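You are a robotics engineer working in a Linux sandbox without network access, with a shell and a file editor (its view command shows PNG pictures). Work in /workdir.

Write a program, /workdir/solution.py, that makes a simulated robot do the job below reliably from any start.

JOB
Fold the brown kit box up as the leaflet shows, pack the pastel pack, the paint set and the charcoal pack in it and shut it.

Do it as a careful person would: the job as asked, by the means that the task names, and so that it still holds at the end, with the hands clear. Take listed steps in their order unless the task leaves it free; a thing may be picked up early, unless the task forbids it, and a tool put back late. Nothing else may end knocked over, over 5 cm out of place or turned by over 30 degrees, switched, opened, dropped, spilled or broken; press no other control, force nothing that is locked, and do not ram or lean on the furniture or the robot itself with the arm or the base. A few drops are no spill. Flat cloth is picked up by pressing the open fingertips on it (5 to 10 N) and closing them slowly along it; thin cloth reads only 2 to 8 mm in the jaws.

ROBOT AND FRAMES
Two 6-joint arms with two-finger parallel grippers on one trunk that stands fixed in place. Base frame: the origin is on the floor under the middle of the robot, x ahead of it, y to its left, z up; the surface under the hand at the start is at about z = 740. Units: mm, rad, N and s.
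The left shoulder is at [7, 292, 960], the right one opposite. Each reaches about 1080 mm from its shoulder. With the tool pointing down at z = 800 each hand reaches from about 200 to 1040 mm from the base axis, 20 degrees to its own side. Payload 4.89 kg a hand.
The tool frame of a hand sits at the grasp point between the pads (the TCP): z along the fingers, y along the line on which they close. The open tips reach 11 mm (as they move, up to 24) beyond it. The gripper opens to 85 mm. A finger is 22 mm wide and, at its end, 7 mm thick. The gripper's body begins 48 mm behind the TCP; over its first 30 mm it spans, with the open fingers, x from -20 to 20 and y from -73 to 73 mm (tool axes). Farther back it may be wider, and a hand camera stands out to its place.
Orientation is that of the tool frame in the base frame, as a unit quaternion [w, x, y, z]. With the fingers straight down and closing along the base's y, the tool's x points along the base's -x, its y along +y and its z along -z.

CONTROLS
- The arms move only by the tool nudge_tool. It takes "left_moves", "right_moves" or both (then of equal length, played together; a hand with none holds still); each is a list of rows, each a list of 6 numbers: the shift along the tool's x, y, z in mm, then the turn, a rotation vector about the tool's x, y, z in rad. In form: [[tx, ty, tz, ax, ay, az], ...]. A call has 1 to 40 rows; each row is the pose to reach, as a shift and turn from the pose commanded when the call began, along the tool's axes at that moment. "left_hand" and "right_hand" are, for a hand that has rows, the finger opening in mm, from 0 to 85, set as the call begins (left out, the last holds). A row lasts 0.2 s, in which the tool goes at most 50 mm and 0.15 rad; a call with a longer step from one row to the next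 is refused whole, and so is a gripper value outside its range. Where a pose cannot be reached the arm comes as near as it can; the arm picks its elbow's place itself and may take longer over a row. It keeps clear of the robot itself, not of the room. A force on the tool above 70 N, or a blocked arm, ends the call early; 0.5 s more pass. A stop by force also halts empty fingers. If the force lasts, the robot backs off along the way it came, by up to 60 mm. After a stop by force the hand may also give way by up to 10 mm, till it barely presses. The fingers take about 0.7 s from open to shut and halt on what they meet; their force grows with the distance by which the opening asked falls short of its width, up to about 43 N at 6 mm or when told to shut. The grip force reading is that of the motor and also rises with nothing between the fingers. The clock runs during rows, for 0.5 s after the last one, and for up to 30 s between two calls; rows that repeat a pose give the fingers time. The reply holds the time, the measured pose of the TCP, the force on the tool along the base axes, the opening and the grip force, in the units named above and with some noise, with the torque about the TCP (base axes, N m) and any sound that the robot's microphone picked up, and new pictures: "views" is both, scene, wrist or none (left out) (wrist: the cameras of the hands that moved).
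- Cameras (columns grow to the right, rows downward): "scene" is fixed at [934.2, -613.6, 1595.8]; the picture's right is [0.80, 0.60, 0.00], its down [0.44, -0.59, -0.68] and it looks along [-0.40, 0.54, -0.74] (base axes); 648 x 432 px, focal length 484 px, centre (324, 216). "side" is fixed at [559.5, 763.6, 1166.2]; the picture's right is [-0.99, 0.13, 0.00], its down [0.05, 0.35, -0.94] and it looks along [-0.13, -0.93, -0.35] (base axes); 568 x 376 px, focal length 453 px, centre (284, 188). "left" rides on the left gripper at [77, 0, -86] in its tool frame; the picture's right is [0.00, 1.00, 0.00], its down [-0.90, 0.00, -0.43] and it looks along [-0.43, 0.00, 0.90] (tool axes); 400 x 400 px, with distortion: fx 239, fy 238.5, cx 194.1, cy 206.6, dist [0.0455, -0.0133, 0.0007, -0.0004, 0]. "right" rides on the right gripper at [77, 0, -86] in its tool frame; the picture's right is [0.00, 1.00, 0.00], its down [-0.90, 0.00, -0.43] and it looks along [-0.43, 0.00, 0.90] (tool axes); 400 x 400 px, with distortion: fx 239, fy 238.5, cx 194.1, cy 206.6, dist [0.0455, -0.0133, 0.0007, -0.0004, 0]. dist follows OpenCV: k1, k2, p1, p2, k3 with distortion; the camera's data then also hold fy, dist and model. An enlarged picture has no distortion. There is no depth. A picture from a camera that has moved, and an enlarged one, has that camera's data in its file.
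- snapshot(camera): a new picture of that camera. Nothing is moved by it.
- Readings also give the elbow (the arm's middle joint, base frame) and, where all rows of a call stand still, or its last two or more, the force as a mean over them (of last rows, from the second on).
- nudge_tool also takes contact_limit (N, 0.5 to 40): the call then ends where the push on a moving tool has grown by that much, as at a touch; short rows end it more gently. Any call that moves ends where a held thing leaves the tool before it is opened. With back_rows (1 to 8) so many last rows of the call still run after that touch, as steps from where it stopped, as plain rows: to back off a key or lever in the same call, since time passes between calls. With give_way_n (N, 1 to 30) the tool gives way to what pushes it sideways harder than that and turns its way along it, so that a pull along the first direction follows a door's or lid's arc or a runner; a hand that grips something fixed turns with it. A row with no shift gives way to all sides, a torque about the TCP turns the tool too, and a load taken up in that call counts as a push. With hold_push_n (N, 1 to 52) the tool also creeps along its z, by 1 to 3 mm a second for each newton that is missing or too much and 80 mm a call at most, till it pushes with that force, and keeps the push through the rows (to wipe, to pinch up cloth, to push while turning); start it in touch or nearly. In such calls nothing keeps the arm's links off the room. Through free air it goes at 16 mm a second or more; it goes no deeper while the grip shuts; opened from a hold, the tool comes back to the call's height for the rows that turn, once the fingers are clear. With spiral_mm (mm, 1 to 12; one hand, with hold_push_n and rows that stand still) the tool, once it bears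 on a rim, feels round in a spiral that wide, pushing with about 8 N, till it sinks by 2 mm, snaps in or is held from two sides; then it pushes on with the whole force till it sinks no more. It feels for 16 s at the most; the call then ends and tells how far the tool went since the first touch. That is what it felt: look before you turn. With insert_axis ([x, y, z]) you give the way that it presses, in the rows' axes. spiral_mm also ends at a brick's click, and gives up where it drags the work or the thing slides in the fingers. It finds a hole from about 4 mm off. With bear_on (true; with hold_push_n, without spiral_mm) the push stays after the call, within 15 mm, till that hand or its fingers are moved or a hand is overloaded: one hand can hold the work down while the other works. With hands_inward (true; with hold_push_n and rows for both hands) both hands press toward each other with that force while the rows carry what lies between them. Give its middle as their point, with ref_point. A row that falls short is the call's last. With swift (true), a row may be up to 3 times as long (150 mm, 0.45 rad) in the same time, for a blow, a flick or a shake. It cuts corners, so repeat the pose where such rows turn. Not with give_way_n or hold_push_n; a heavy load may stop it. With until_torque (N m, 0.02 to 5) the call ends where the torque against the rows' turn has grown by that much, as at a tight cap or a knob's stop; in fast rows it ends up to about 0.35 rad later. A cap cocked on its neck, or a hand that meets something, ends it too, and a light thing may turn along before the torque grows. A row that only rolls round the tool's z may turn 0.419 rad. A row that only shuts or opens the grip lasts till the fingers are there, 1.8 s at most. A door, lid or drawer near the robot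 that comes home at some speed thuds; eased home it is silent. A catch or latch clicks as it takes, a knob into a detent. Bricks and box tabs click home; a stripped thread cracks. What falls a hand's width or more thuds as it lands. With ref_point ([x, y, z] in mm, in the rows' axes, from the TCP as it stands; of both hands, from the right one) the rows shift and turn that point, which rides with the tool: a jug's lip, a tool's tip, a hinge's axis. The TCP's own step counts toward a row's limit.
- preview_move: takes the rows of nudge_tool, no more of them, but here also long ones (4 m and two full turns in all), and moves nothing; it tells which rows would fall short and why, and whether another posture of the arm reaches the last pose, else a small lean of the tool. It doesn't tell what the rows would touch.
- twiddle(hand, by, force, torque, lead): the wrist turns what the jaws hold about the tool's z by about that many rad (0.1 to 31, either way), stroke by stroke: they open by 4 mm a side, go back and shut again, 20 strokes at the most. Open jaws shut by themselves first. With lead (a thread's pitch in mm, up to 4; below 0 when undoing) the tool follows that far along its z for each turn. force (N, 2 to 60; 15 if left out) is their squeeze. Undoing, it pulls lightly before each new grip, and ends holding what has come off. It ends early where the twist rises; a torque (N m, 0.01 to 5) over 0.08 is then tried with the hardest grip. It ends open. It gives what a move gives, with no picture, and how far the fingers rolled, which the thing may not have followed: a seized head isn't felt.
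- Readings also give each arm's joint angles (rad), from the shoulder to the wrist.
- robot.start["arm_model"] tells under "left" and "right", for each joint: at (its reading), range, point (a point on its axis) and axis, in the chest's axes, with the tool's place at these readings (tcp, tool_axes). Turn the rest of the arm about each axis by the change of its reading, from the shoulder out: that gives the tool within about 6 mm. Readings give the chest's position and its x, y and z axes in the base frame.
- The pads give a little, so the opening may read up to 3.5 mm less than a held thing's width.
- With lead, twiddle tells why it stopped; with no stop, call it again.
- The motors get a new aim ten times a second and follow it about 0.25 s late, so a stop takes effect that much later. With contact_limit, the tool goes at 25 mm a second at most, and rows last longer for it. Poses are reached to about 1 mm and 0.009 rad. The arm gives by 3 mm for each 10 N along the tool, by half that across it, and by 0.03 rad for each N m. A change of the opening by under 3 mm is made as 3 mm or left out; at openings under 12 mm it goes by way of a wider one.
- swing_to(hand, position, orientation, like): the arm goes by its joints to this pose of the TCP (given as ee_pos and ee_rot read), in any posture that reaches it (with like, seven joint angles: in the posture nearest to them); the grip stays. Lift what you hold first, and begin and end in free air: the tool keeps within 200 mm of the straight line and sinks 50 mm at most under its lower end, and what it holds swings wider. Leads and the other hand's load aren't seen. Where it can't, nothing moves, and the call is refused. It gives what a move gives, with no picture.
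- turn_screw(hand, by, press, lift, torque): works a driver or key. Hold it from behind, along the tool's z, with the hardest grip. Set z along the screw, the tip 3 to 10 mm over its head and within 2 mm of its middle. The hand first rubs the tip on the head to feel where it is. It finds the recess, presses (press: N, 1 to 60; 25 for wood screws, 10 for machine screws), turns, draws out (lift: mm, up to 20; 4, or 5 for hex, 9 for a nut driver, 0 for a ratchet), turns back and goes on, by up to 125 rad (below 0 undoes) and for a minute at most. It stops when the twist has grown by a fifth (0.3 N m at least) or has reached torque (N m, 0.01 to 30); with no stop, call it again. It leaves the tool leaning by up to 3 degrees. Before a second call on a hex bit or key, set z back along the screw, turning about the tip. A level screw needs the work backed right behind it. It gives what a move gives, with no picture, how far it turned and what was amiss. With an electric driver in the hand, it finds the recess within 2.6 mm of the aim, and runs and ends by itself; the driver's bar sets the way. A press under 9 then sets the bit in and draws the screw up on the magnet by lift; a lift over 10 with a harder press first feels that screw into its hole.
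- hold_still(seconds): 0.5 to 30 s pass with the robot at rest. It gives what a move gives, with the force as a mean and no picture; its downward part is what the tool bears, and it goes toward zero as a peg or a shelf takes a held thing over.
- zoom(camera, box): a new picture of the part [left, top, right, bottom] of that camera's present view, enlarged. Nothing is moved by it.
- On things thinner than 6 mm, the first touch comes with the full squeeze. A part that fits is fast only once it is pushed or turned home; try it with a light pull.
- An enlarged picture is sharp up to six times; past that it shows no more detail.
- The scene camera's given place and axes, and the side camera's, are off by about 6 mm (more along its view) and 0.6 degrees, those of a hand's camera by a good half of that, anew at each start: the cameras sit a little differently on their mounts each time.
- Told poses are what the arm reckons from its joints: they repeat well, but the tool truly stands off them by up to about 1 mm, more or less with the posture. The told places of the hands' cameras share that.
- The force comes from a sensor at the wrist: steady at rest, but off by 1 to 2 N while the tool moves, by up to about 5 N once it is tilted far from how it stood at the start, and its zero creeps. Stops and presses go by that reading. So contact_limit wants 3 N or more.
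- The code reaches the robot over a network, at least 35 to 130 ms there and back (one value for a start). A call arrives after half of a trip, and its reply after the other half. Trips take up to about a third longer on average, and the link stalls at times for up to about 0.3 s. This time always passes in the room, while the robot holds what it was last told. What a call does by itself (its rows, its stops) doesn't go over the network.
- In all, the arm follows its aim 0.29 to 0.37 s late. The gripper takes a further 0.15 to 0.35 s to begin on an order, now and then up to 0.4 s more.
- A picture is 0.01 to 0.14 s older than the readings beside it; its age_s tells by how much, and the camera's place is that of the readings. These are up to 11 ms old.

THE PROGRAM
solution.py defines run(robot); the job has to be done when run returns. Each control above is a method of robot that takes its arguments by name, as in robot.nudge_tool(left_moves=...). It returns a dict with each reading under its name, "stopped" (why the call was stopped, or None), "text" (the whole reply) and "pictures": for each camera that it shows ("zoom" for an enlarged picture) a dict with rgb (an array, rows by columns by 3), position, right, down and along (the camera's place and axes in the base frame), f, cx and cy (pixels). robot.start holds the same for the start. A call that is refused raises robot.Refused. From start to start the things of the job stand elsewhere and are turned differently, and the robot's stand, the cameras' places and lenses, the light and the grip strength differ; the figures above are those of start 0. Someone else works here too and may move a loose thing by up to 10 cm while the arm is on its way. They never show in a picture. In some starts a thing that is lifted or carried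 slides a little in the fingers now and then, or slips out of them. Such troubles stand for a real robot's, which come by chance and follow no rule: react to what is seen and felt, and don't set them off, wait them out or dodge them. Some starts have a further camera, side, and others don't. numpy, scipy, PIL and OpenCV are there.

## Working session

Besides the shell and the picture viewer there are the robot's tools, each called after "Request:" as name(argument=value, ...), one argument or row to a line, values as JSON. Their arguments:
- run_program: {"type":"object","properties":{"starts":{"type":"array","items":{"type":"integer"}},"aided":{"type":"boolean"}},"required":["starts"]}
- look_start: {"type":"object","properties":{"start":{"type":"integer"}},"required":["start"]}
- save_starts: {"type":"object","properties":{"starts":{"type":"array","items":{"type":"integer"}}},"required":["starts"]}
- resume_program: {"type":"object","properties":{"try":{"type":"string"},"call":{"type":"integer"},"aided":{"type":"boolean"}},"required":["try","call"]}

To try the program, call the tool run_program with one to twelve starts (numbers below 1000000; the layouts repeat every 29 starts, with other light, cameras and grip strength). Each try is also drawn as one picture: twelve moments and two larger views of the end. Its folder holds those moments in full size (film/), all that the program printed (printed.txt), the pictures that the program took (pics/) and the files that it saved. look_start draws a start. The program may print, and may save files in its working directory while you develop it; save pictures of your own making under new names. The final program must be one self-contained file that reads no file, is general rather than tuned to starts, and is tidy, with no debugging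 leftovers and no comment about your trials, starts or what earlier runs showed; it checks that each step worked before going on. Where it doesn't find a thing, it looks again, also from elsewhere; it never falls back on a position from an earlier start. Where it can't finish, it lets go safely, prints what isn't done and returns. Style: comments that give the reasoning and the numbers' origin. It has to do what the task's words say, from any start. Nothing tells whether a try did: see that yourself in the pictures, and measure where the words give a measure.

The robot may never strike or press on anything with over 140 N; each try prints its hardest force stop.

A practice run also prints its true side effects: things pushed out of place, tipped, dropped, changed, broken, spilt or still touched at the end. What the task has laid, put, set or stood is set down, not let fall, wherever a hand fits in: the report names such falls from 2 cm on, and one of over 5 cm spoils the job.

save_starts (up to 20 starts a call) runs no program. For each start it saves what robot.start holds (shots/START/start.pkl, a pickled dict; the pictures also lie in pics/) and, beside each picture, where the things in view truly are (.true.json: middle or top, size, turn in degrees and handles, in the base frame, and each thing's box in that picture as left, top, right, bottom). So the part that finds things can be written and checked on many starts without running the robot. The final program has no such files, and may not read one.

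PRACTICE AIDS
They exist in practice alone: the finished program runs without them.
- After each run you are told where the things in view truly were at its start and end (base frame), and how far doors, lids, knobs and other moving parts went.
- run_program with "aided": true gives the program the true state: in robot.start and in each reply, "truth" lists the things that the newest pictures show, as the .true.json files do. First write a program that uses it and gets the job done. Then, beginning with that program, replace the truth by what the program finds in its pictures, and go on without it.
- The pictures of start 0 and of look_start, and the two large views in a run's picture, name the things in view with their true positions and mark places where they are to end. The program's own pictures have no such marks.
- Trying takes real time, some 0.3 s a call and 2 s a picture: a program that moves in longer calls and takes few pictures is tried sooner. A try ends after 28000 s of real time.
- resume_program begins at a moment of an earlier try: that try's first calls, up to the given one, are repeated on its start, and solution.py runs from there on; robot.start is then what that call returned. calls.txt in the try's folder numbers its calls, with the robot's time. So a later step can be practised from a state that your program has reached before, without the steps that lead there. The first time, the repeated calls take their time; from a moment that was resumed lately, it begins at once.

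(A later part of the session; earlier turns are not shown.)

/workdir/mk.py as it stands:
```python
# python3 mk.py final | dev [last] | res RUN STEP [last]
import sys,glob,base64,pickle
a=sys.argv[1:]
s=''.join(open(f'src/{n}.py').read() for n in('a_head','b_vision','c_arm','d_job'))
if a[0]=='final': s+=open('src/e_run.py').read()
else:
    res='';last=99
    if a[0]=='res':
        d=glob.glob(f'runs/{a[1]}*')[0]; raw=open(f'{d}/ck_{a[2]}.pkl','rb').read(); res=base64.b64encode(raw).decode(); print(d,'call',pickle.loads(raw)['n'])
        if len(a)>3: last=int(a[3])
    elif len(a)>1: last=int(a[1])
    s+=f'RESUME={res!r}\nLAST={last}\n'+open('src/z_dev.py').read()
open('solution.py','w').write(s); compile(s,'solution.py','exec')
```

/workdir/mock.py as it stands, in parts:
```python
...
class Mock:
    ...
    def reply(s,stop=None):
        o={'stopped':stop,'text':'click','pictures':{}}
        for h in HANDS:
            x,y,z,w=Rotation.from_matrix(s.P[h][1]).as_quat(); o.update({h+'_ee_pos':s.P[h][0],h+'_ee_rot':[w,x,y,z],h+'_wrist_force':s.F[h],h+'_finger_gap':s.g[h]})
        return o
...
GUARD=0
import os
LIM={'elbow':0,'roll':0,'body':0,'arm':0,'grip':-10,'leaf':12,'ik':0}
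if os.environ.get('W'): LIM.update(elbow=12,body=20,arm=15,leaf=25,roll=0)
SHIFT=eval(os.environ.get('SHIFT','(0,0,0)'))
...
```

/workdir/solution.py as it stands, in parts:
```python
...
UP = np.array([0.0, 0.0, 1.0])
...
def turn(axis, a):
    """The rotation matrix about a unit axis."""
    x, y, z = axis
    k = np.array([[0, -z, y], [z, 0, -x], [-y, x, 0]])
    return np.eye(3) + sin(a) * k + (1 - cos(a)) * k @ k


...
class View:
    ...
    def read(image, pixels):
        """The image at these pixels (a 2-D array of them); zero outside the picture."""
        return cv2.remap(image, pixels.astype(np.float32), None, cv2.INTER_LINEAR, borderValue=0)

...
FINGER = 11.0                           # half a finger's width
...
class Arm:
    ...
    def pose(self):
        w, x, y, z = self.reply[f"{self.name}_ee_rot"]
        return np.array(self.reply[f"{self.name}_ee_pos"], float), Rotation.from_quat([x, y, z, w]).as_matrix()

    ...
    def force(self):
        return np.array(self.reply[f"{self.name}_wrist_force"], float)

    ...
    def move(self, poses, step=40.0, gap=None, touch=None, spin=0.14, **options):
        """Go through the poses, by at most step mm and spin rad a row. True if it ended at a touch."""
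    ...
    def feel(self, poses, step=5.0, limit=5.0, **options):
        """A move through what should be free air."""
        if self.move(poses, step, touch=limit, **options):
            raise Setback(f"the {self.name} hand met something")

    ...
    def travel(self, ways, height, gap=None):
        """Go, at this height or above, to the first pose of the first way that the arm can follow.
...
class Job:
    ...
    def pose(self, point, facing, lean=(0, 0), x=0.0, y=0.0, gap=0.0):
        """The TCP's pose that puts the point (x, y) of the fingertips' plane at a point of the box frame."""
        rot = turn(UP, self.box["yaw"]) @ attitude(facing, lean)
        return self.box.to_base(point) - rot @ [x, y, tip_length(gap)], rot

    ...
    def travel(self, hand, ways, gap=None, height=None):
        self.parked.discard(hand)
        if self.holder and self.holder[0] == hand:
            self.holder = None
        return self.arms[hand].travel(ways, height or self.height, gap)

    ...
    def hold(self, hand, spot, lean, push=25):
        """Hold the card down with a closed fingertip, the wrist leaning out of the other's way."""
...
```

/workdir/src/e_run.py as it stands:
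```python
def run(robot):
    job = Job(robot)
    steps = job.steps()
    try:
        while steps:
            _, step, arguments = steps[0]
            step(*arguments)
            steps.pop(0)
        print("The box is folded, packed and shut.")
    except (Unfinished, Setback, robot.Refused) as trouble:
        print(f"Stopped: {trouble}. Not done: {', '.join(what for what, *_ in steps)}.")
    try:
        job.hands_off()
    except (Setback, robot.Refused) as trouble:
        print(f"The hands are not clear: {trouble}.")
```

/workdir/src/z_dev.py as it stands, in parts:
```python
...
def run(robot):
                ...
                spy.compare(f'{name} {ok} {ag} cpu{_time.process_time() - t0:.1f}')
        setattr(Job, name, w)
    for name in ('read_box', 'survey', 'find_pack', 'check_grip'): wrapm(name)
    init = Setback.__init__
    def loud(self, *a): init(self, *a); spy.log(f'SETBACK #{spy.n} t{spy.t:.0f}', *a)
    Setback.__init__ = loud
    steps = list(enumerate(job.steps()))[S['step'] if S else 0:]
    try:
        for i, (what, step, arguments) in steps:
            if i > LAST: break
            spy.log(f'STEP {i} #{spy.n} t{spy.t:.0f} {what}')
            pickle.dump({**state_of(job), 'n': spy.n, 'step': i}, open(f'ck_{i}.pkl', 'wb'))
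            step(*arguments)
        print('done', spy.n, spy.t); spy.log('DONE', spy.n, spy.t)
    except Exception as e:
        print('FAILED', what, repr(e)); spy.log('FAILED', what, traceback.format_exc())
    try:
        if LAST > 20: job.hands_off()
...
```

View /workdir/v/a.png

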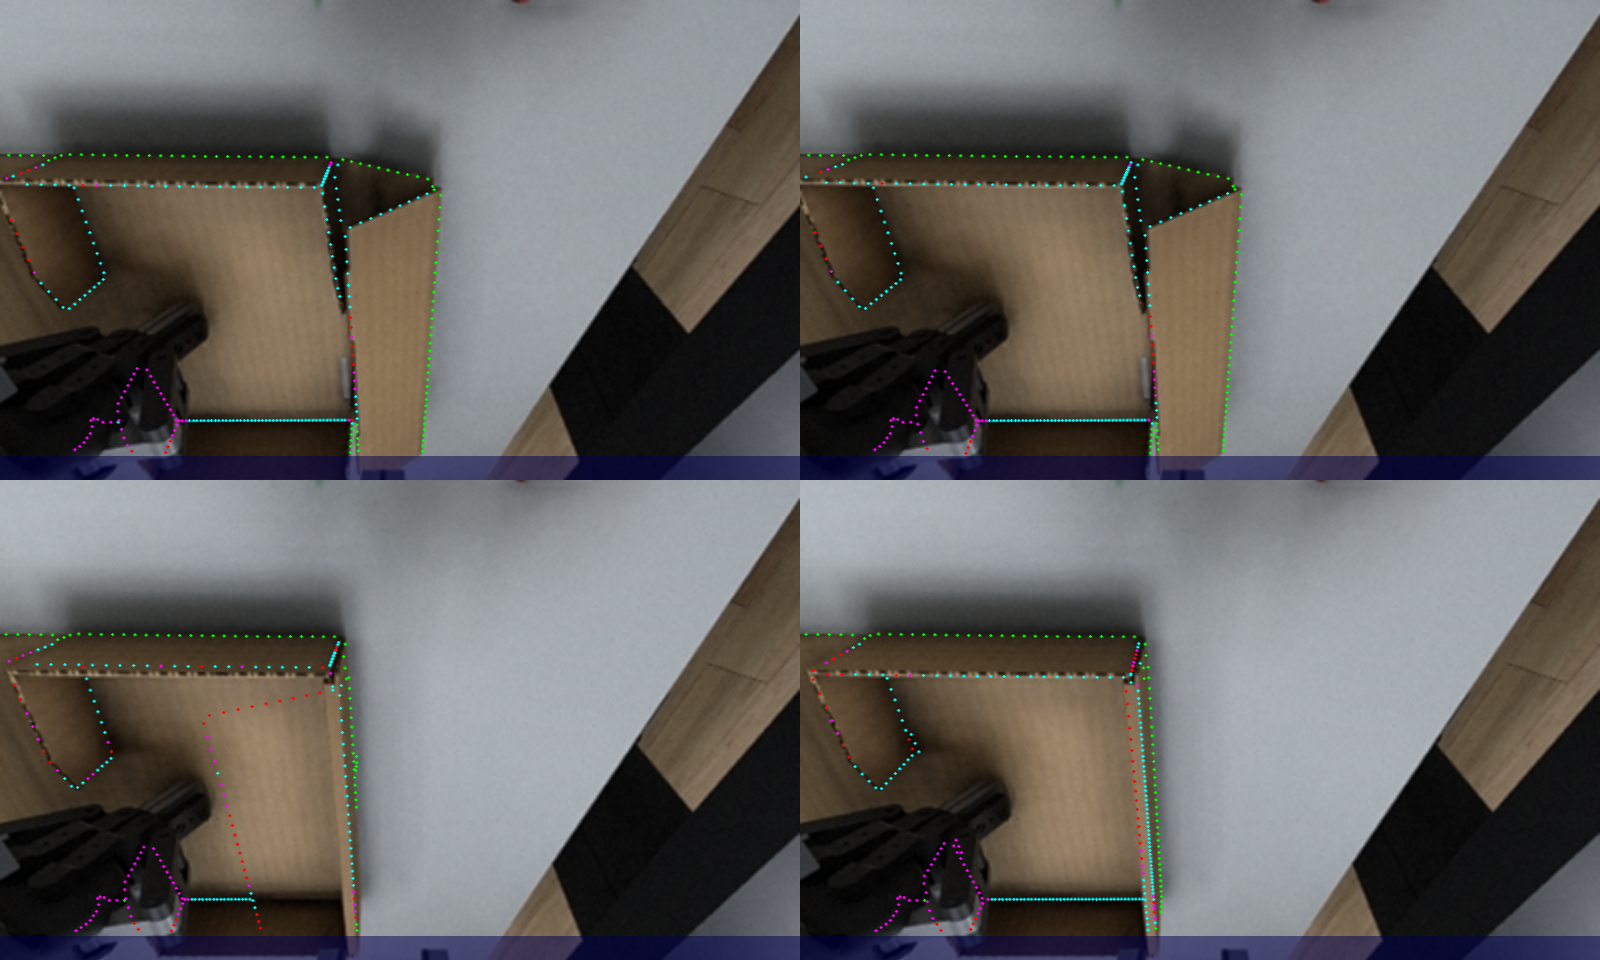

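```bash
cd /workdir; sed -n 1,66p lib3.py; grep -h "passed its limit" runs/0[12]*/printed.txt runs/03[0-3]*/printed.txt | cut -c1-200 | head; grep '^  #\(19[0-9]\|20[0-3]\) ' runs/035*/log.txt | cut -c1-150;  grep '^  #\(5[0-9]\|6[01]\|7[5-9]\|8[0-6]\) ' runs/035*/log.txt | cut -c1-150
```

```text
TIPPTS=np.array([[sx*x,sy*y,-z] for x,y,z in((11,6,0),(11,13,6)) for sx in(1,-1) for sy in(1,-1)])
class X(W):
    def lean(s,cam,lu,lv):
        return s.ori(cam,np.degrees(np.arctan2(lv,lu)),np.hypot(lu,lv))
    def Fb(s,h): return s.Rb.T@s.F(h)
    def engage(s,h,P,out,want=6,x=-11):
        s.travel(h,P(6,6),0); s.go(h,[P(6,5)]*3); F0=s.Fb(h)
        s.go(h,P(6,-6),contact_limit=4,step=2)
        z=s.where(h,x=x)[2]
        zc=z-0.6; gap=-1.5; log=[]
        s.go(h,[P(6,zc),P(4,zc),P(gap,zc)]+[P(gap,zc)]*2,step=2)
        for k in range(7):
            F=s.Fb(h)-F0; log.append((round(F@out,1),round(F[2],1)))
            if F@out>want+1.0*max(F[2],0): break
            gap-=0.8; s.go(h,[P(gap,zc)]*3)
        s.move(**{h:[P(gap,z-3),P(gap,z-6),P(gap,z-6),P(gap,z-3),P(gap,z)]},quiet=True)
        print('  engage',h,'z',z.round(1),'gap',round(gap,1),[tuple(map(float,l)) for l in log])
        return z,gap,F0
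    def fold2(s,h,P,ddeg,L,peak,r=38,dwell=12,cam=None):
        P=np.array([*P,0.]); d=unit(ddeg); cam=ddeg if cam is None else cam
        R=s.ori(cam,ddeg+180,2); x=-11 if cam==ddeg else 11
        TT=lambda a,z:s.at(P+d*a+Z*z,R,x=x)
        for k in range(3):
            z,gap,F0=s.engage(h,lambda g,z:TT(L+g,z),d,x=x)
            def C(th):
                a=rad(th)
                if th<=90:
                    o=np.interp(th,[0,40,90],[0,0,L-r]); pu=np.interp(th,[0,35,55],[-gap,-gap,-0.8])
                    return TT(L*np.cos(a)-pu,z+L*np.sin(a)-o)
                return TT(r*np.cos(a)+0.8*np.sin(a),z+0.8+r*np.sin(a)-0.8*np.cos(a)+np.interp(th,[150,180],[0,1.2]))
            s.go(h,[C(t) for t in np.arange(0,37,3)]+[C(36)]*2); s.ang('36')
            if (s.Fb(h)-F0)@d>2.5: break
        s.go(h,[C(t) for t in np.arange(39,61,3)]+[C(t) for t in np.arange(65,peak,5)]+[C(peak)]*2); s.ang('peak')
        s.dwell(dwell)
        s.go(h,[C(t) for t in np.arange(peak,59,-8)]); s.ang('rest')
    def ear2(s,h,e,peak=146,dwell=6,r=44,z=5):
        sg=SG[h]; Hp=np.array([e*62.4,sg*87,0])
        def C(phi,off=0):
            a=rad(phi); d=np.array([e*np.cos(a),-sg*np.sin(a),0]); m=np.array([e*np.sin(a),sg*np.cos(a),0])
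            roll=np.interp(phi,[0,45,135,180],[0,40,-40,0])
            R=s.lean(90*sg-e*sg*roll,np.interp(phi,[0,90,180],[14,10,14])*m[0],13*m[1]); pts=TIPPTS@(s.Rb.T@R).T
            rise=np.interp(phi,[0,60,100,135,160],[0,7,8,2,0])
            return s.at(Hp+d*r+m*(0.8+off-(pts@m).min())+Z*(z+rise-pts[:,2].min()),R)
        s.travel(h,C(0,16),0)
        for a,b in((0,30),(30,60),(60,90),(90,120),(120,peak)):
            s.go(h,[C(p) for p in np.linspace(a,b,6)],contact_limit=10); s.ang(b)
            if s.last['stopped']: raise Exception('jam')
        s.dwell(dwell)
        s.go(h,[C(p) for p in np.arange(peak,59,-8)]); s.ang('rest')
    def square_side(s,h):
        sg=SG[h]; R=s.lean(90*sg,0,8*sg); P=lambda v:s.at([0,sg*v,32],R,x=-11)
        s.travel(h,P(104),0); s.go(h,P(85.5),step=4,contact_limit=4); s.ang('squared'); s.dwell(5); s.go(h,P(100),step=5); s.ang('rest')
    def front_up(s,h,dwell=10,peak=178):
        s.fold2(h,(-121.5,0),180,53,peak,dwell=4,cam=0)
        R=s.ori(0,0,1); TT=lambda a,z:s.at([-a,0,z],R,x=11)
        s.travel(h,TT(140,1.5),0,z=840)
        s.go(h,TT(110,1.5),step=2,contact_limit=6); a0=-s.where(h,x=11)[0]; s.ang(f'root {a0:.1f}')
        L=a0-64.7
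        def C(th):
            a=rad(th); p=np.interp(th,[0,40,60],[2.5,2.5,-0.8])
            return TT(64.7+L*np.cos(a)-p,1.5+L*np.sin(a)-np.interp(th,[0,45,90],[0,0,20]))
        for a,b in((0,15),(15,30),(30,45),(45,60),(60,75),(75,87)):
            s.go(h,[C(t) for t in np.arange(a,b+1,3)]); s.ang(b)
        s.dwell(dwell)
        s.go(h,[C(t) for t in np.arange(87,39,-5)]+[TT(125,28)]); s.ang('rest')
    def roll_in(s,h,v=50,rho=33):
   !! right err 0.0 ['stops so far: 1, the hardest at 70 N', 'stopped in row 18 (left hand): the force on the tool passed its limit at 70 N (the readings are from after the stop); the commanded pose i
   !! right err 0.0 ['stopped in row 6 (right hand): the force on the tool passed its limit at 82 N (the readings are from after the stop); the commanded pose is now the measured one']
   !! right err 0.0 ['stopped in row 6 (right hand): the force on the tool passed its limit at 70 N (the readings are from after the stop); the commanded pose is now the measured one']
   !! left err 0.0 ['stopped in row 11 (left hand): the force on the tool passed its limit at 70 N (the readings are from after the stop); the commanded pose is now the measured one']
    if 'passed its limit' in (r['stopped'] or ''): raise Exception(r['stopped'])
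Exception: stopped in row 11 (left hand): the force on the tool passed its limit at 70 N (the readings are from after the stop); the commanded pose is now the measured one
   !! left err 0.0 ['stopped in row 4 (left hand): the force on the tool passed its limit at 84 N (the readings are from after the stop); the commanded pose is now the measured one']
    if 'passed its limit' in (r['stopped'] or ''): raise Exception(r['stopped'])
Exception: stopped in row 4 (left hand): the force on the tool passed its limit at 84 N (the readings are from after the stop); the commanded pose is now the measured one
  #190 t403 r feel:506<fold:831<act:972 tip[-191.     0.4    5.8] F[-0.2 -0.6  0.1] g0.0  
  #191 t404 r fold:834<act:972<close_front:975 tip[-191.2    0.6    0.2] F[-0.7 -0.6  0.5] g0.0 STOP stopped in row 5 (right hand): the force on the t
  #192 t407 r fold:839<act:972<close_front:975 tip[-184.    -0.4    0.4] F[-2.9 -0.9  4.3] g0.0  
  #193 t408 r fold:846<act:972<close_front:975 tip[-183.9   -0.2    0.4] F[-3.7 -2.8  4.3] g0.0  
  #194 t409 r fold:846<act:972<close_front:975 tip[-183.8   -0.3    0.4] F[-5.8 -1.7  5.2] g0.0  
  #195 t411 r fold:846<act:972<close_front:975 tip[-183.6   -0.2    0.5] F[-8.1 -0.3  5.5] g0.0  
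  #196 t412 r fold:846<act:972<close_front:975 tip[-183.3    0.1    0.5] F[-8.4 -0.4  5.9] g0.0  
  #197 t413 r fold:846<act:972<close_front:975 tip[-183.1    0.1    0.5] F[-10.8   0.9   6.4] g0.0  
  #198 t415 r fold:846<act:972<close_front:975 tip[-182.6   -0.     0.6] F[-11.4  -2.    7. ] g0.0  
  #199 t416 r fold:846<act:972<close_front:975 tip[-182.3   -0.     0.6] F[-14.1  -0.7   7.7] g0.0  
  #200 t418 r fold:848<act:972<close_front:975 tip[-182.1    0.     0.6] F[-14.4  -1.2   7.8] g0.0  
  #201 t426 r fold:850<act:972<close_front:975 tip[-98.2   0.4  18.7] F[-2.1 -0.6  1.4] g0.0  
  #202 t428 r fold:850<act:972<close_front:975 tip[-93.8   0.2   5.2] F[-1.3  0.2  3.2] g0.0  
  #203 t433 r fold:852<act:972<close_front:975 tip[-93.8   0.2   5. ] F[-0.1 -0.2  2.7] g0.0  
  #51 t72 l travel:544<travel:613<fold:826 tip[ -0.2 158.2  25.4] F[ 0.3  0.1 -0.1] g0.0  
  #52 t74 l feel:506<fold:831<act:888 tip[ -0.3 156.4   5.8] F[0.3 0.3 0.4] g0.0  
  #53 t75 l fold:834<act:888<set_panel:891 tip[  0.  156.    0.5] F[0.1 0.5 0.5] g0.0 STOP stopped in row 5 (left hand): the force on the tool changed
  #54 t77 l fold:839<act:888<set_panel:891 tip[ -0.1 151.3   0.7] F[ 2.2 10.1  4.5] g0.0  
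  #55 t79 l fold:846<act:888<set_panel:891 tip[ -0.1 151.1   0.7] F[ 0.1 10.4  4.7] g0.0  
  #56 t80 l fold:846<act:888<set_panel:891 tip[ -0.1 150.8   0.5] F[ 1.  12.4  5.5] g0.0  
  #57 t82 l fold:848<act:888<set_panel:891 tip[ -0.1 150.5   0.5] F[ 1.5 12.3  2.7] g0.0  
  #58 t90 l fold:850<act:888<set_panel:891 tip[-0.6 67.3 25.4] F[-0.9  3.9  3.5] g0.0  
  #59 t106 r fold:852<act:888<set_panel:891 tip[  0.8 -36.3   5.4] F[-2.5 -1.4 23.4] g0.0  
  #60 t109 l fold:853<act:888<set_panel:891 tip[ -0.3 126.7  41.4] F[ 0.1 -0.   0.2] g0.0  
  #61 t110 l lift:520<travel:530<travel:613 tip[ -0.3 127.3 125.4] F[0.1 0.2 0. ] g0.0  
  #76 t132 r travel:544<travel:613<fold:826 tip[   0.4 -159.3   25.2] F[-0.2 -0.4  0.2] g0.0  
  #77 t134 r feel:506<fold:831<act:888 tip[   0.2 -156.3    5.5] F[-0.1 -0.5  0.3] g0.0  
  #78 t136 r fold:834<act:888<set_panel:891 tip[  -0.3 -156.     0.3] F[ 0.  -0.5  0.3] g0.0 STOP stopped in row 6 (right hand): the force on the tool
  #79 t138 r fold:839<act:888<set_panel:891 tip[   0.7 -148.7    0.1] F[-0.6 -4.   2.4] g0.0  
  #80 t139 r fold:846<act:888<set_panel:891 tip[   0.7 -148.6    0.1] F[-1.3 -5.4  2.3] g0.0  
  #81 t141 r fold:846<act:888<set_panel:891 tip[   0.8 -148.6    0.1] F[ 0.3 -8.6  2.1] g0.0  
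  #82 t142 r fold:848<act:888<set_panel:891 tip[   0.8 -148.5    0.3] F[ 0.9 -8.9 -0.1] g0.0  
  #83 t151 r fold:850<act:888<set_panel:891 tip[  0.6 -66.4  24.9] F[-0.2 -0.6  0. ] g0.0  
  #84 t167 r fold:852<act:888<set_panel:891 tip[  0.5 -66.5  24.9] F[-0.2 -0.8  0.2] g0.0  
  #85 t170 r fold:853<act:888<set_panel:891 tip[   0.2 -127.3   41.5] F[-0.1 -0.5  0.2] g0.0  
  #86 t171 r lift:520<travel:530<travel:613 tip[   1.1 -127.6  125.4] F[ 0.1 -0.3 -0.1] g0.0  
```

```bash
cd /workdir; grep -B3 "passed its limit" runs/0[012]*/printed.txt runs/03[0-3]*/printed.txt | grep -v "raise Exc\|^--" | cut -c1-210 | head -50
```

```text
runs/015_start2/printed.txt-  30 t69 L [-2.  2. 26.] R [ 4. -9.  3.] rside=31
runs/015_start2/printed.txt-  peak t76 L [-2.  4. 26.] R [-0. -4.  4.] rbear=-7 rfear=-7 rside=142
runs/015_start2/printed.txt-  rest t91 L [-1.  3. 26.] R [ 0. -0.  0.] rbear=-1 rfear=-1 rside=85
runs/015_start2/printed.txt:   !! right err 0.0 ['stops so far: 1, the hardest at 70 N', 'stopped in row 18 (left hand): the force on the tool passed its limit at 70 N (the readings are from after the stop); th
runs/019_start2/printed.txt-  peak t136 L [-1.  4. 26.] R [ 1. -4.  3.] rbear=-8 rfear=-8 rside=142
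runs/019_start2/printed.txt-  rest t165 L [-1.  3. 26.] R [-0. -1.  0.] rbear=-1 rfear=-1 rside=85
runs/019_start2/printed.txt-  60 t172 L [-1.  3. 25.] R [-0. -1.  1.] rfear=56 rside=88
runs/019_start2/printed.txt:   !! right err 0.0 ['stopped in row 6 (right hand): the force on the tool passed its limit at 82 N (the readings are from after the stop); the commanded pose is now the measured one
runs/019_start2/printed.txt-  peak t173 L [0. 0. 3.] R [-0. -1.  1.] rfear=80 rside=92
runs/019_start2/printed.txt:   !! right err 0.0 ['stopped in row 6 (right hand): the force on the tool passed its limit at 70 N (the readings are from after the stop); the commanded pose is now the measured one
runs/023_start2/printed.txt-  45 t276 L [-4. -1.  2.] R [ 0.  0. 28.] fwall=27 innewall=93
runs/023_start2/printed.txt-  60 t277 L [-2. -0.  2.] R [ 0.  1. 28.] innewall=108
runs/023_start2/printed.txt-  90 t280 L [-1.  0.  1.] R [ 0.  1. 28.] fwall=13 innewall=130
runs/023_start2/printed.txt:   !! left err 0.0 ['stopped in row 11 (left hand): the force on the tool passed its limit at 70 N (the readings are from after the stop); the commanded pose is now the measured one'
runs/023_start2/printed.txt-    s.go(h,[C(t) for t in np.arange(90,44,-5)]+[TT(125,22)]); s.ang('rest')
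runs/023_start2/printed.txt-    ~~~~^^^^^^^^^^^^^^^^^^^^^^^^^^^^^^^^^^^^^^^^^^^^^^^^^^^^
runs/023_start2/printed.txt-  File "solution.py", line 102, in go
runs/023_start2/printed.txt-                                                   ^^^^^^^^^^^^^^^^^^^^^^^^^^^^^
runs/023_start2/printed.txt:Exception: stopped in row 11 (left hand): the force on the tool passed its limit at 70 N (the readings are from after the stop); the commanded pose is now the measured one
runs/031_start2/printed.txt-  110 t753 L [0. 1. 2.] R [-0.  1. -0.] bwall=67 lid=50
runs/031_start2/printed.txt-   !! left err 45.5 []
runs/031_start2/printed.txt-  125 t755 L [12.  9. 52.] R [-0.  1. -0.] brown kit box@[ 425. -106.  741.  -72.    0.] bwall=68 lbear=97 llidwing=111 lside=92 lid=55 rbear=97 rlidwing=112 charcoal pack@[ 431. -11
runs/031_start2/printed.txt:   !! left err 0.0 ['stopped in row 4 (left hand): the force on the tool passed its limit at 84 N (the readings are from after the stop); the commanded pose is now the measured one']
runs/031_start2/printed.txt-    s.go(h2,S(a,r,lean),step=6); s.ang(a)
runs/031_start2/printed.txt-    ~~~~^^^^^^^^^^^^^^^^^^^^^^^
runs/031_start2/printed.txt-  File "solution.py", line 102, in go
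runs/031_start2/printed.txt-                                                   ^^^^^^^^^^^^^^^^^^^^^^^^^^^^^
runs/031_start2/printed.txt:Exception: stopped in row 4 (left hand): the force on the tool passed its limit at 84 N (the readings are from after the stop); the commanded pose is now the measured one
```

```bash
cd /workdir; python3 - <<'E'
s=open('src/z_dev.py').read()
s=s.replace("    try:\n        for i, (what","    if 'experiment' in globals(): steps = [(0, ('experiment', experiment, (job, spy)))]\n    try:\n        for i, (what")
open('src/z_dev.py','w').write(s)
s=open('mk.py').read()
s=s.replace("open('solution.py','w')","import os\nif os.environ.get('X'): s+=open(os.environ['X']).read()\nopen('solution.py','w')")
open('mk.py','w').write(s)
E
cat > x1.py <<'E'
def experiment(job, spy):
    hand='right'; arm=job.arms[hand]
    job.hold('left',(25,0),(25,0),28)
    def tip(u,z,tw=0,lean=2,v=0): return job.pose((u,v,z),tw,(lean,0),FINGER)
    job.travel(hand,[[tip(-182,25)]],gap=0); arm.feel([tip(-180,5)]); arm.move([tip(-180,-6)],2,touch=4); floor=job.tip(hand,FINGER)[2]
    edge=-173.
    res={}
    for rep in range(7):
        for name,(tw,lean,dz,step) in dict(base=(0,2,-0.6,2),twist=(3,2,-0.6,2),slow=(0,2,-0.6,0.7),high=(0,2,0.2,2),lean=(0,4,-0.6,2)).items():
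            v=[-20,10,0,20,-10,5,-5][rep]
            P=lambda u,z=dz:tip(u,floor+z,tw,lean,v)
            arm.move([P(edge-6,2),P(edge-6),P(edge-6)])
            try:
                arm.move([P(edge-4)]+[P(edge+1.5)]*3,step); F=arm.force@turn(UP,job.box['yaw']); u=job.tip(hand,FINGER)[0]
                res.setdefault(name,[]).append(round(F[0]))
                edge=u-0.3 if F[0]<-3.5 else edge+1
            except Setback:
                res.setdefault(name,[]).append(arm.reply['stopped'].split(' N')[0].split()[-1]+'!'); edge+=0.7
            arm.move([P(edge-5),P(edge-6,2)],3)
    print(res,edge)
E
X=x1.py python3 mk.py res 035 5 0
```

```text
runs/035_start2 call 176
```

Request:
resume_program(
  try="035_start2",
  call=176,
  aided=true,
)

```text
start 2: the program ran to its end; ended at 571 s after 118 calls; force stops 2, the hardest at 74 N; side effects: kit box is still touched; picture: runs/039_start2/film.png
truly, at the start (base frame, mm): brown kit box middle [425.0, -108.0, 741.0], turned -73.0 degrees; pastel pack middle [359.0, 138.0, 749.0], turned -92.0 degrees; brown kit box inside top [426.0, -108.0, 742.0], turned -73.0 degrees; paint set middle [342.0, -332.0, 748.0], turned 124.0 degrees; charcoal pack middle [499.0, -355.0, 748.0], turned -172.0 degrees; brown kit box left lid wing middle [568.0, 44.0, 741.0], turned to 0.0 degrees (shut 90.0, open 0.0); brown kit box lid middle [595.0, -55.0, 741.0], turned to -0.0 degrees (shut 90.0, open 0.0); brown kit box left back ear middle [478.0, 26.0, 741.0], turned to 0.0 degrees (shut 90.0, open 0.0); brown kit box back wall middle [512.0, -81.0, 741.0], turned to -0.0 degrees (shut 90.0, open 0.0); brown kit box lid flap middle [675.0, -30.0, 741.0], turned to -0.0 degrees (shut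 90.0, open 0.0); brown kit box left side middle [391.0, 0.0, 741.0], turned to -0.0 degrees (shut 90.0, open 0.0); brown kit box right lid wing middle [629.0, -152.0, 741.0], turned to 0.0 degrees (shut 90.0, open 0.0); brown kit box right back ear middle [545.0, -188.0, 741.0], turned to 0.0 degrees (shut 90.0, open 0.0); brown kit box right side middle [458.0, -216.0, 741.0], turned to -0.0 degrees (shut 90.0, open 0.0); leaflet middle [860.0, -158.0, 873.0], turned -108.0 degrees; brown kit box left front ear middle [304.0, -28.0, 741.0], turned to -0.0 degrees (shut 90.0, open 0.0)
truly, at the end (base frame, mm): brown kit box middle [462.0, -100.0, 741.0], turned -73.0 degrees; pastel pack middle [359.0, 138.0, 749.0], turned -92.0 degrees; brown kit box inside top [463.0, -100.0, 742.0], turned -73.0 degrees; paint set middle [342.0, -332.0, 748.0], turned 124.0 degrees; charcoal pack middle [499.0, -355.0, 748.0], turned -172.0 degrees; brown kit box inner wall middle [320.0, -144.0, 741.0], turned to -0.0 degrees (shut 90.0, open 0.0); brown kit box wall top middle [347.0, -136.0, 741.0], turned to 0.0 degrees (shut 90.0, open 0.0); brown kit box right back ear middle [541.0, -139.0, 769.0], turned to 86.2 degrees (shut 90.0, open 0.0); brown kit box right side middle [488.0, -184.0, 768.0], turned to 85.3 degrees (shut 90.0, open 0.0); brown kit box left back ear middle [506.0, -24.0, 769.0], turned to 85.3 degrees (shut 90.0, open 0.0); brown kit box right front ear middle [418.0, -176.0, 770.0], turned to 85.4 degrees (shut 90.0, open 0.0); brown kit box left side middle [436.0, -16.0, 768.0], turned to 86.0 degrees (shut 90.0, open 0.0); brown kit box left front ear middle [382.0, -63.0, 769.0], turned to 84.5 degrees (shut 90.0, open 0.0); brown kit box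 back wall middle [549.0, -73.0, 741.0], turned to -0.0 degrees (shut 90.0, open 0.0); brown kit box front wall middle [375.0, -127.0, 741.0], turned to 0.0 degrees (shut 90.0, open 0.0); brown kit box lid middle [632.0, -47.0, 741.0], turned to -0.0 degrees (shut 90.0, open 0.0)
truly, parts that move: brown kit box left lid wing turns from 90 (shut) to 0 (open) degrees: 0 at the start, 0 to 0 on the way, 0 at the end; brown kit box lid turns from 90 (shut) to 0 (open) degrees: -0 at the start, -0 to -0 on the way, -0 at the end; brown kit box left back ear turns from 90 (shut) to 0 (open) degrees: 0 at the start, 0 to 85.5 on the way, 85.3 at the end; brown kit box back wall turns from 90 (shut) to 0 (open) degrees: -0 at the start, -0 to -0 on the way, -0 at the end; brown kit box lid flap turns from 90 (shut) to 0 (open) degrees: -0 at the start, -0 to -0 on the way, -0 at the end; brown kit box left side turns from 90 (shut) to 0 (open) degrees: -0 at the start, -0 to 86.2 on the way, 86 at the end; brown kit box right lid wing turns from 90 (shut) to 0 (open) degrees: 0 at the start, 0 to 0 on the way, 0 at the end; brown kit box right back ear turns from 90 (shut) to 0 (open) degrees: 0 at the start, 0 to 86.4 on the way, 86.2 at the end
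{'base': ['74!', -1, -1, -2, -2, -2, -1], 'twist': ['70!', 0, -1, -2, -1, -1, -1], 'slow': [-1, -1, -1, -1, -1, -1, -2], 'high': [-1, -1, -1, -1, -1, -2, -1], 'lean': [-1, -2, -1, -1, -1, -1, -1]} -138.60000000000002
done 293 570.9
```

```bash
cd /workdir; grep '^  #' runs/039*/log.txt | sed -n '4,26p' | cut -c1-190
```

```text
  #182 t386 l travel:544<travel:613<hold:796 tip[25.4 -0.4 69.7] F[-0.1  0.1 -0.3] g0.0  
  #183 t390 l feel:506<hold:797<experiment:1459 tip[24.6 -0.2  9.9] F[-0.2  0.1 -0.5] g0.0  
  #184 t392 l hold:798<experiment:1459<<module>:75 tip[25.2 -0.2  2.3] F[-4.2  6.3 28.1] g0.0  
  #186 t398 r travel:544<travel:613<experiment:1461 tip[-193.1    0.1   24.5] F[-0.6 -0.5  0.7] g0.0  
  #187 t399 r feel:506<experiment:1461<<module>:75 tip[-190.7   -0.7    5.1] F[-0.2 -0.8  0.9] g0.0  
  #188 t401 r experiment:1461<<module>:75<_run_code:88 tip[-191.1   -0.4    0.4] F[-0.2 -0.6  0.6] g0.0 STOP stopped in row 5 (right hand): the force on the tool changed by as much as was as
  #189 t402 r experiment:1468<<module>:75<_run_code:88 tip[-189.4  -19.8    0.3] F[-0.8 -0.4  2.3] g0.0  
  #190 t404 r experiment:1470<<module>:75<_run_code:88 tip[-184.1  -19.9    0.7] F[-0.3 -1.  -0.2] g0.0 STOP stopped in row 6 (right hand): the force on the tool passed its limit at 74 N (th
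  #191 t405 r experiment:1475<<module>:75<_run_code:88 tip[-189.4  -20.9    1.3] F[-0.3 -1.   0.5] g0.0  
  #192 t406 r experiment:1468<<module>:75<_run_code:88 tip[-189.2  -20.1    0.6] F[-0.3 -0.   4. ] g0.0  
  #193 t408 r experiment:1470<<module>:75<_run_code:88 tip[-183.8  -19.9    0.4] F[-0.7 -0.9  0.7] g0.0 STOP stopped in row 5 (right hand): the force on the tool passed its limit at 70 N (th
  #194 t409 r experiment:1475<<module>:75<_run_code:88 tip[-188.7  -20.3    2.6] F[-0.6 -0.6  0.5] g0.0  
  #195 t411 r experiment:1468<<module>:75<_run_code:88 tip[-188.9  -20.2    0.4] F[-0.8 -0.6  3. ] g0.0  
  #196 t414 r experiment:1470<<module>:75<_run_code:88 tip[-181.4  -19.9    0.4] F[-0.7 -0.8  3.4] g0.0  
  #197 t415 r experiment:1475<<module>:75<_run_code:88 tip[-187.9  -19.6    2.5] F[-0.3 -0.4  0.7] g0.0  
  #198 t417 r experiment:1468<<module>:75<_run_code:88 tip[-187.8  -19.5    0.5] F[-0.  -0.5  0.4] g0.0  
  #199 t419 r experiment:1470<<module>:75<_run_code:88 tip[-180.9  -20.2    0.8] F[-1.3 -0.9  0.2] g0.0  
  #200 t420 r experiment:1475<<module>:75<_run_code:88 tip[-187.   -19.7    2.5] F[-0.3 -0.6  0.5] g0.0  
  #201 t421 r experiment:1468<<module>:75<_run_code:88 tip[-186.9  -19.8    0.9] F[-0.6 -0.6  1.8] g0.0  
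  #202 t423 r experiment:1470<<module>:75<_run_code:88 tip[-180.   -20.     0.9] F[-1.1 -0.9  0.8] g0.0  
  #203 t424 r experiment:1475<<module>:75<_run_code:88 tip[-186.5  -19.7    3. ] F[ 0.3 -0.5  0.1] g0.0  
  #204 t426 r experiment:1468<<module>:75<_run_code:88 tip[-186.4   10.1    0.5] F[-0.2 -0.3  0.6] g0.0  
  #205 t428 r experiment:1470<<module>:75<_run_code:88 tip[-178.7    9.8    1.2] F[-0.7 -0.3  2. ] g0.0  
```

```bash
cd /workdir && ls && wc -l src/* && cat mk.py && cat src/a_head.py
```

```text
arms.py
c1.py
c2.py
guard.pkl
kin.py
lg.sh
lib0.py
lib1.py
lib2.py
lib3.py
lib4.py
lk.py
mk.py
mk.sh
mock.py
mont.py
ortho.py
pics
pre.py
reach.py
runs
shots
solution.py
src
start0
t.py
t1.py
t2.py
t3.py
t4.py
t5.py
t6.py
t7.py
t8.py
v
vt.py
x1.py
zs.sh
  181 src/a_head.py
  243 src/b_vision.py
  127 src/c_arm.py
  802 src/d_job.py
   15 src/e_run.py
  101 src/z_dev.py
 1469 total
# python3 mk.py final | dev [last] | res RUN STEP [last]
import sys,glob,base64,pickle
a=sys.argv[1:]
s=''.join(open(f'src/{n}.py').read() for n in('a_head','b_vision','c_arm','d_job'))
if a[0]=='final': s+=open('src/e_run.py').read()
else:
    res='';last=99
    if a[0]=='res':
        d=glob.glob(f'runs/{a[1]}*')[0]; raw=open(f'{d}/ck_{a[2]}.pkl','rb').read(); res=base64.b64encode(raw).decode(); print(d,'call',pickle.loads(raw)['n'])
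        if len(a)>3: last=int(a[3])
    elif len(a)>1: last=int(a[1])
    s+=f'RESUME={res!r}\nLAST={last}\n'+open('src/z_dev.py').read()
import os
if os.environ.get('X'): s+=open(os.environ['X']).read()
open('solution.py','w').write(s); compile(s,'solution.py','exec')
"""Fold the brown kit box, pack the three packs in it and shut it.

The box is a model of hinged panels, fitted to the hand cameras' pictures after every step.
A panel is folded by one closed fingertip that follows its arc while the other hand holds the
card down. Card springs back, so each crease is taken well past its goal, then measured, and
corrected if need be.

Lengths are mm, angles degrees, forces N. The box frame has its origin on the table under the
middle of the box's floor, u toward the lid, v to the left of that, z up.
"""
import copy

import cv2
import numpy as np
from scipy.optimize import least_squares
from scipy.spatial.distance import cdist
from scipy.spatial.transform import Rotation

TABLE = 740.0
UP = np.array([0.0, 0.0, 1.0])
HANDS = ("left", "right")
SIGN = {"left": 1, "right": -1}
OTHER = {"left": "right", "right": "left"}


class Setback(Exception):
    """A move did not go as planned: lift the hands, look again and try anew."""


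class Unfinished(Exception):
    """The job cannot be taken any further."""


def sin(a):
    return np.sin(np.radians(a))


def cos(a):
    return np.cos(np.radians(a))


def heading(a):
    """The level unit vector at angle a from the first axis."""
    return np.array([cos(a), sin(a), 0.0])


def rising(a):
    """The unit vector that rises at angle a from the first axis."""
    return np.array([cos(a), 0.0, sin(a)])


def turn(axis, a):
    """The rotation matrix about a unit axis."""
    x, y, z = axis
    k = np.array([[0, -z, y], [z, 0, -x], [-y, x, 0]])
    return np.eye(3) + sin(a) * k + (1 - cos(a)) * k @ k


def wrap(a, period=360.0):
    return (a + period / 2) % period - period / 2


def unit(vectors):
    return vectors / np.maximum(np.linalg.norm(vectors, axis=-1, keepdims=True), 1e-9)


def ramp(x, zero, one):
    return np.clip((x - zero) / (one - zero), 0, 1)


# ------------------------------------------------------------------------------ the things

# The kit's die cut, measured on a rectified picture of the flat blank.
CARD = 1.6                                  # thickness; the creases lie at half of it
SIDE_V, SIDE_LEN = 86.0, 53.3               # a side's crease, and its height
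EAR_U = 62.4                                # the ears' creases on the sides
FRONT_U, BACK_U, WALL = -64.7, 64.6, 53.0   # front and back wall: creases and height
TOP_U, INNER_U, INNER_END = -117.7, -122.4, -174.5
LID_U, LID_LEN = BACK_U + WALL, 122.0
FLAP_U, FLAP_LEN = LID_U + LID_LEN, 46.0
WING_V, WING_LEN = 82.6, 45.9
RIM = WALL + CARD                           # top of the folded walls


def mirrored(half):
    return half + [(u, -v) for u, v in reversed(half)]


def box_panels():
    """name: (parent, a point of its crease, the heading in which it leaves it, outline)."""
    panels = {
        "floor": (None, None, None, mirrored([(FRONT_U, SIDE_V), (BACK_U, SIDE_V)])),
        "front": ("floor", (FRONT_U, 0), 180, mirrored([(TOP_U, SIDE_V), (FRONT_U, SIDE_V)])),
        "top": ("front", (TOP_U, 0), 180, mirrored([(INNER_U, 84), (TOP_U, 84)])),
        # The outline takes in a third of the 2 mm tabs, their share of that edge.
        "inner": ("top", (INNER_U, 0), 180, mirrored([(INNER_END - 0.7, 81), (INNER_U, 84)])),
        "back": ("floor", (BACK_U, 0), 0, mirrored([(BACK_U, SIDE_V), (LID_U, SIDE_V)])),
        "lid": ("back", (LID_U, 0), 0, mirrored([(LID_U, WING_V), (FLAP_U, WING_V)])),
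        "flap": ("lid", (FLAP_U, 0), 0, mirrored([(FLAP_U, 78.5), (FLAP_U + FLAP_LEN, 66.5)])),
    }
    rim, wing = SIDE_V + SIDE_LEN, WING_V + WING_LEN
    for hand, s in SIGN.items():
        def on_side(outline):
            return [(u, s * v) for u, v in outline]
        panels[f"{hand} side"] = ("floor", (0, s * SIDE_V), 90 * s, on_side(
            [(-EAR_U, SIDE_V), (-EAR_U, rim), (EAR_U, rim), (EAR_U, SIDE_V)]))
        for end, e, tip in (("front", -1, -122.5), ("back", 1, 120.5)):
            panels[f"{hand} {end} ear"] = (f"{hand} side", (e * EAR_U, 0), 90 - 90 * e, on_side(
                [(e * EAR_U, 87.5), (e * EAR_U, 137.7), (tip - 20 * e, 137.7), (tip, 128), (tip, 87.5)]))
        panels[f"{hand} wing"] = ("lid", (0, s * WING_V), 90 * s, on_side(
            [(123, WING_V), (126.5, 95), (139, 109), (155, 120), (172.5, wing), (217, wing), (235, WING_V)]))
    return panels


class Thing:
    """Flat convex panels on hinges. state holds x, y, yaw and the angle of each hinge."""

    SPACING = 5.0       # between the points by which its edges are traced

    def __init__(self, name, panels, level, thickness):
        self.name, self.panels, self.level, self.thickness = name, panels, level, thickness
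        self.state = dict.fromkeys(["x", "y", "yaw"] + list(panels)[1:], 0.0)
        most = max(len(p[3]) for p in panels.values())
        corners, samples = [], []
        for i, (*_, outline) in enumerate(panels.values()):
            ring = np.array([(u, v, 0.0) for u, v in outline])
            corners.append(ring[np.minimum(np.arange(most), len(ring) - 1)])
            for a, b in zip(ring, np.roll(ring, -1, 0)):
                length = np.linalg.norm(b - a)
                along = (b - a) / length
                out = np.cross(along, UP)
                out *= np.sign(out @ (a - ring.mean(0)))
                n = int(length / self.SPACING)
                samples += [np.r_[i, a + (b - a) * (k + 0.5) / n, along, out] for k in range(n)]
        samples = np.array(samples)
        self.corners = np.array(corners)
        self.owner = samples[:, 0].astype(int)
        self.points, self.along, self.out = np.split(samples[:, 1:], 3, axis=1)

    def __getitem__(self, key):
        return self.state[key]

    def frames(self, state):
        """Rotation and shift from the flat layout to the base frame, for each panel."""
        found = {}
        for name, (parent, crease, leaves, _) in self.panels.items():
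            if parent is None:
                found[name] = turn(UP, state["yaw"]), np.array([state["x"], state["y"], TABLE + self.level])
            else:
                rot, shift = found[parent]
                bent, pivot = rot @ turn(heading(leaves - 90), state[name]), np.array([*crease, 0.0])
                found[name] = bent, shift + rot @ pivot - bent @ pivot
        return tuple(map(np.array, zip(*found.values())))

    def outlines(self, state=None):
        rot, shift = self.frames(state or self.state)
        return np.einsum("fij,fkj->fki", rot, self.corners) + shift[:, None]

    def to_base(self, points):
        return np.asarray(points, float) @ turn(UP, self["yaw"]).T + [self["x"], self["y"], TABLE]

    def to_own(self, points):
        return (np.asarray(points, float) - [self["x"], self["y"], TABLE]) @ turn(UP, self["yaw"])


class Pack(Thing):
    """A top with four sides that hang from it."""

    def __init__(self, name, length, width, height):
        a, b, h = length / 2, width / 2, height
        panels = {"top": (None, None, None, mirrored([(-a, b), (a, b)]))}
        for s in (1, -1):
            panels[f"end {s}"] = ("top", (s * a, 0), 90 - 90 * s, mirrored([(s * a, b), (s * (a + h), b)]))
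            panels[f"side {s}"] = ("top", (0, s * b), 90 * s,
                                   [(-a, s * b), (-a, s * (b + h)), (a, s * (b + h)), (a, s * b)])
        # It lies on the table or on the card: half way between the two is within 1 mm of either.
        super().__init__(name, panels, height + CARD / 2, 0.0)
        self.state.update(dict.fromkeys(list(panels)[1:], -90.0))
        self.length, self.width, self.height = length, width, height
```

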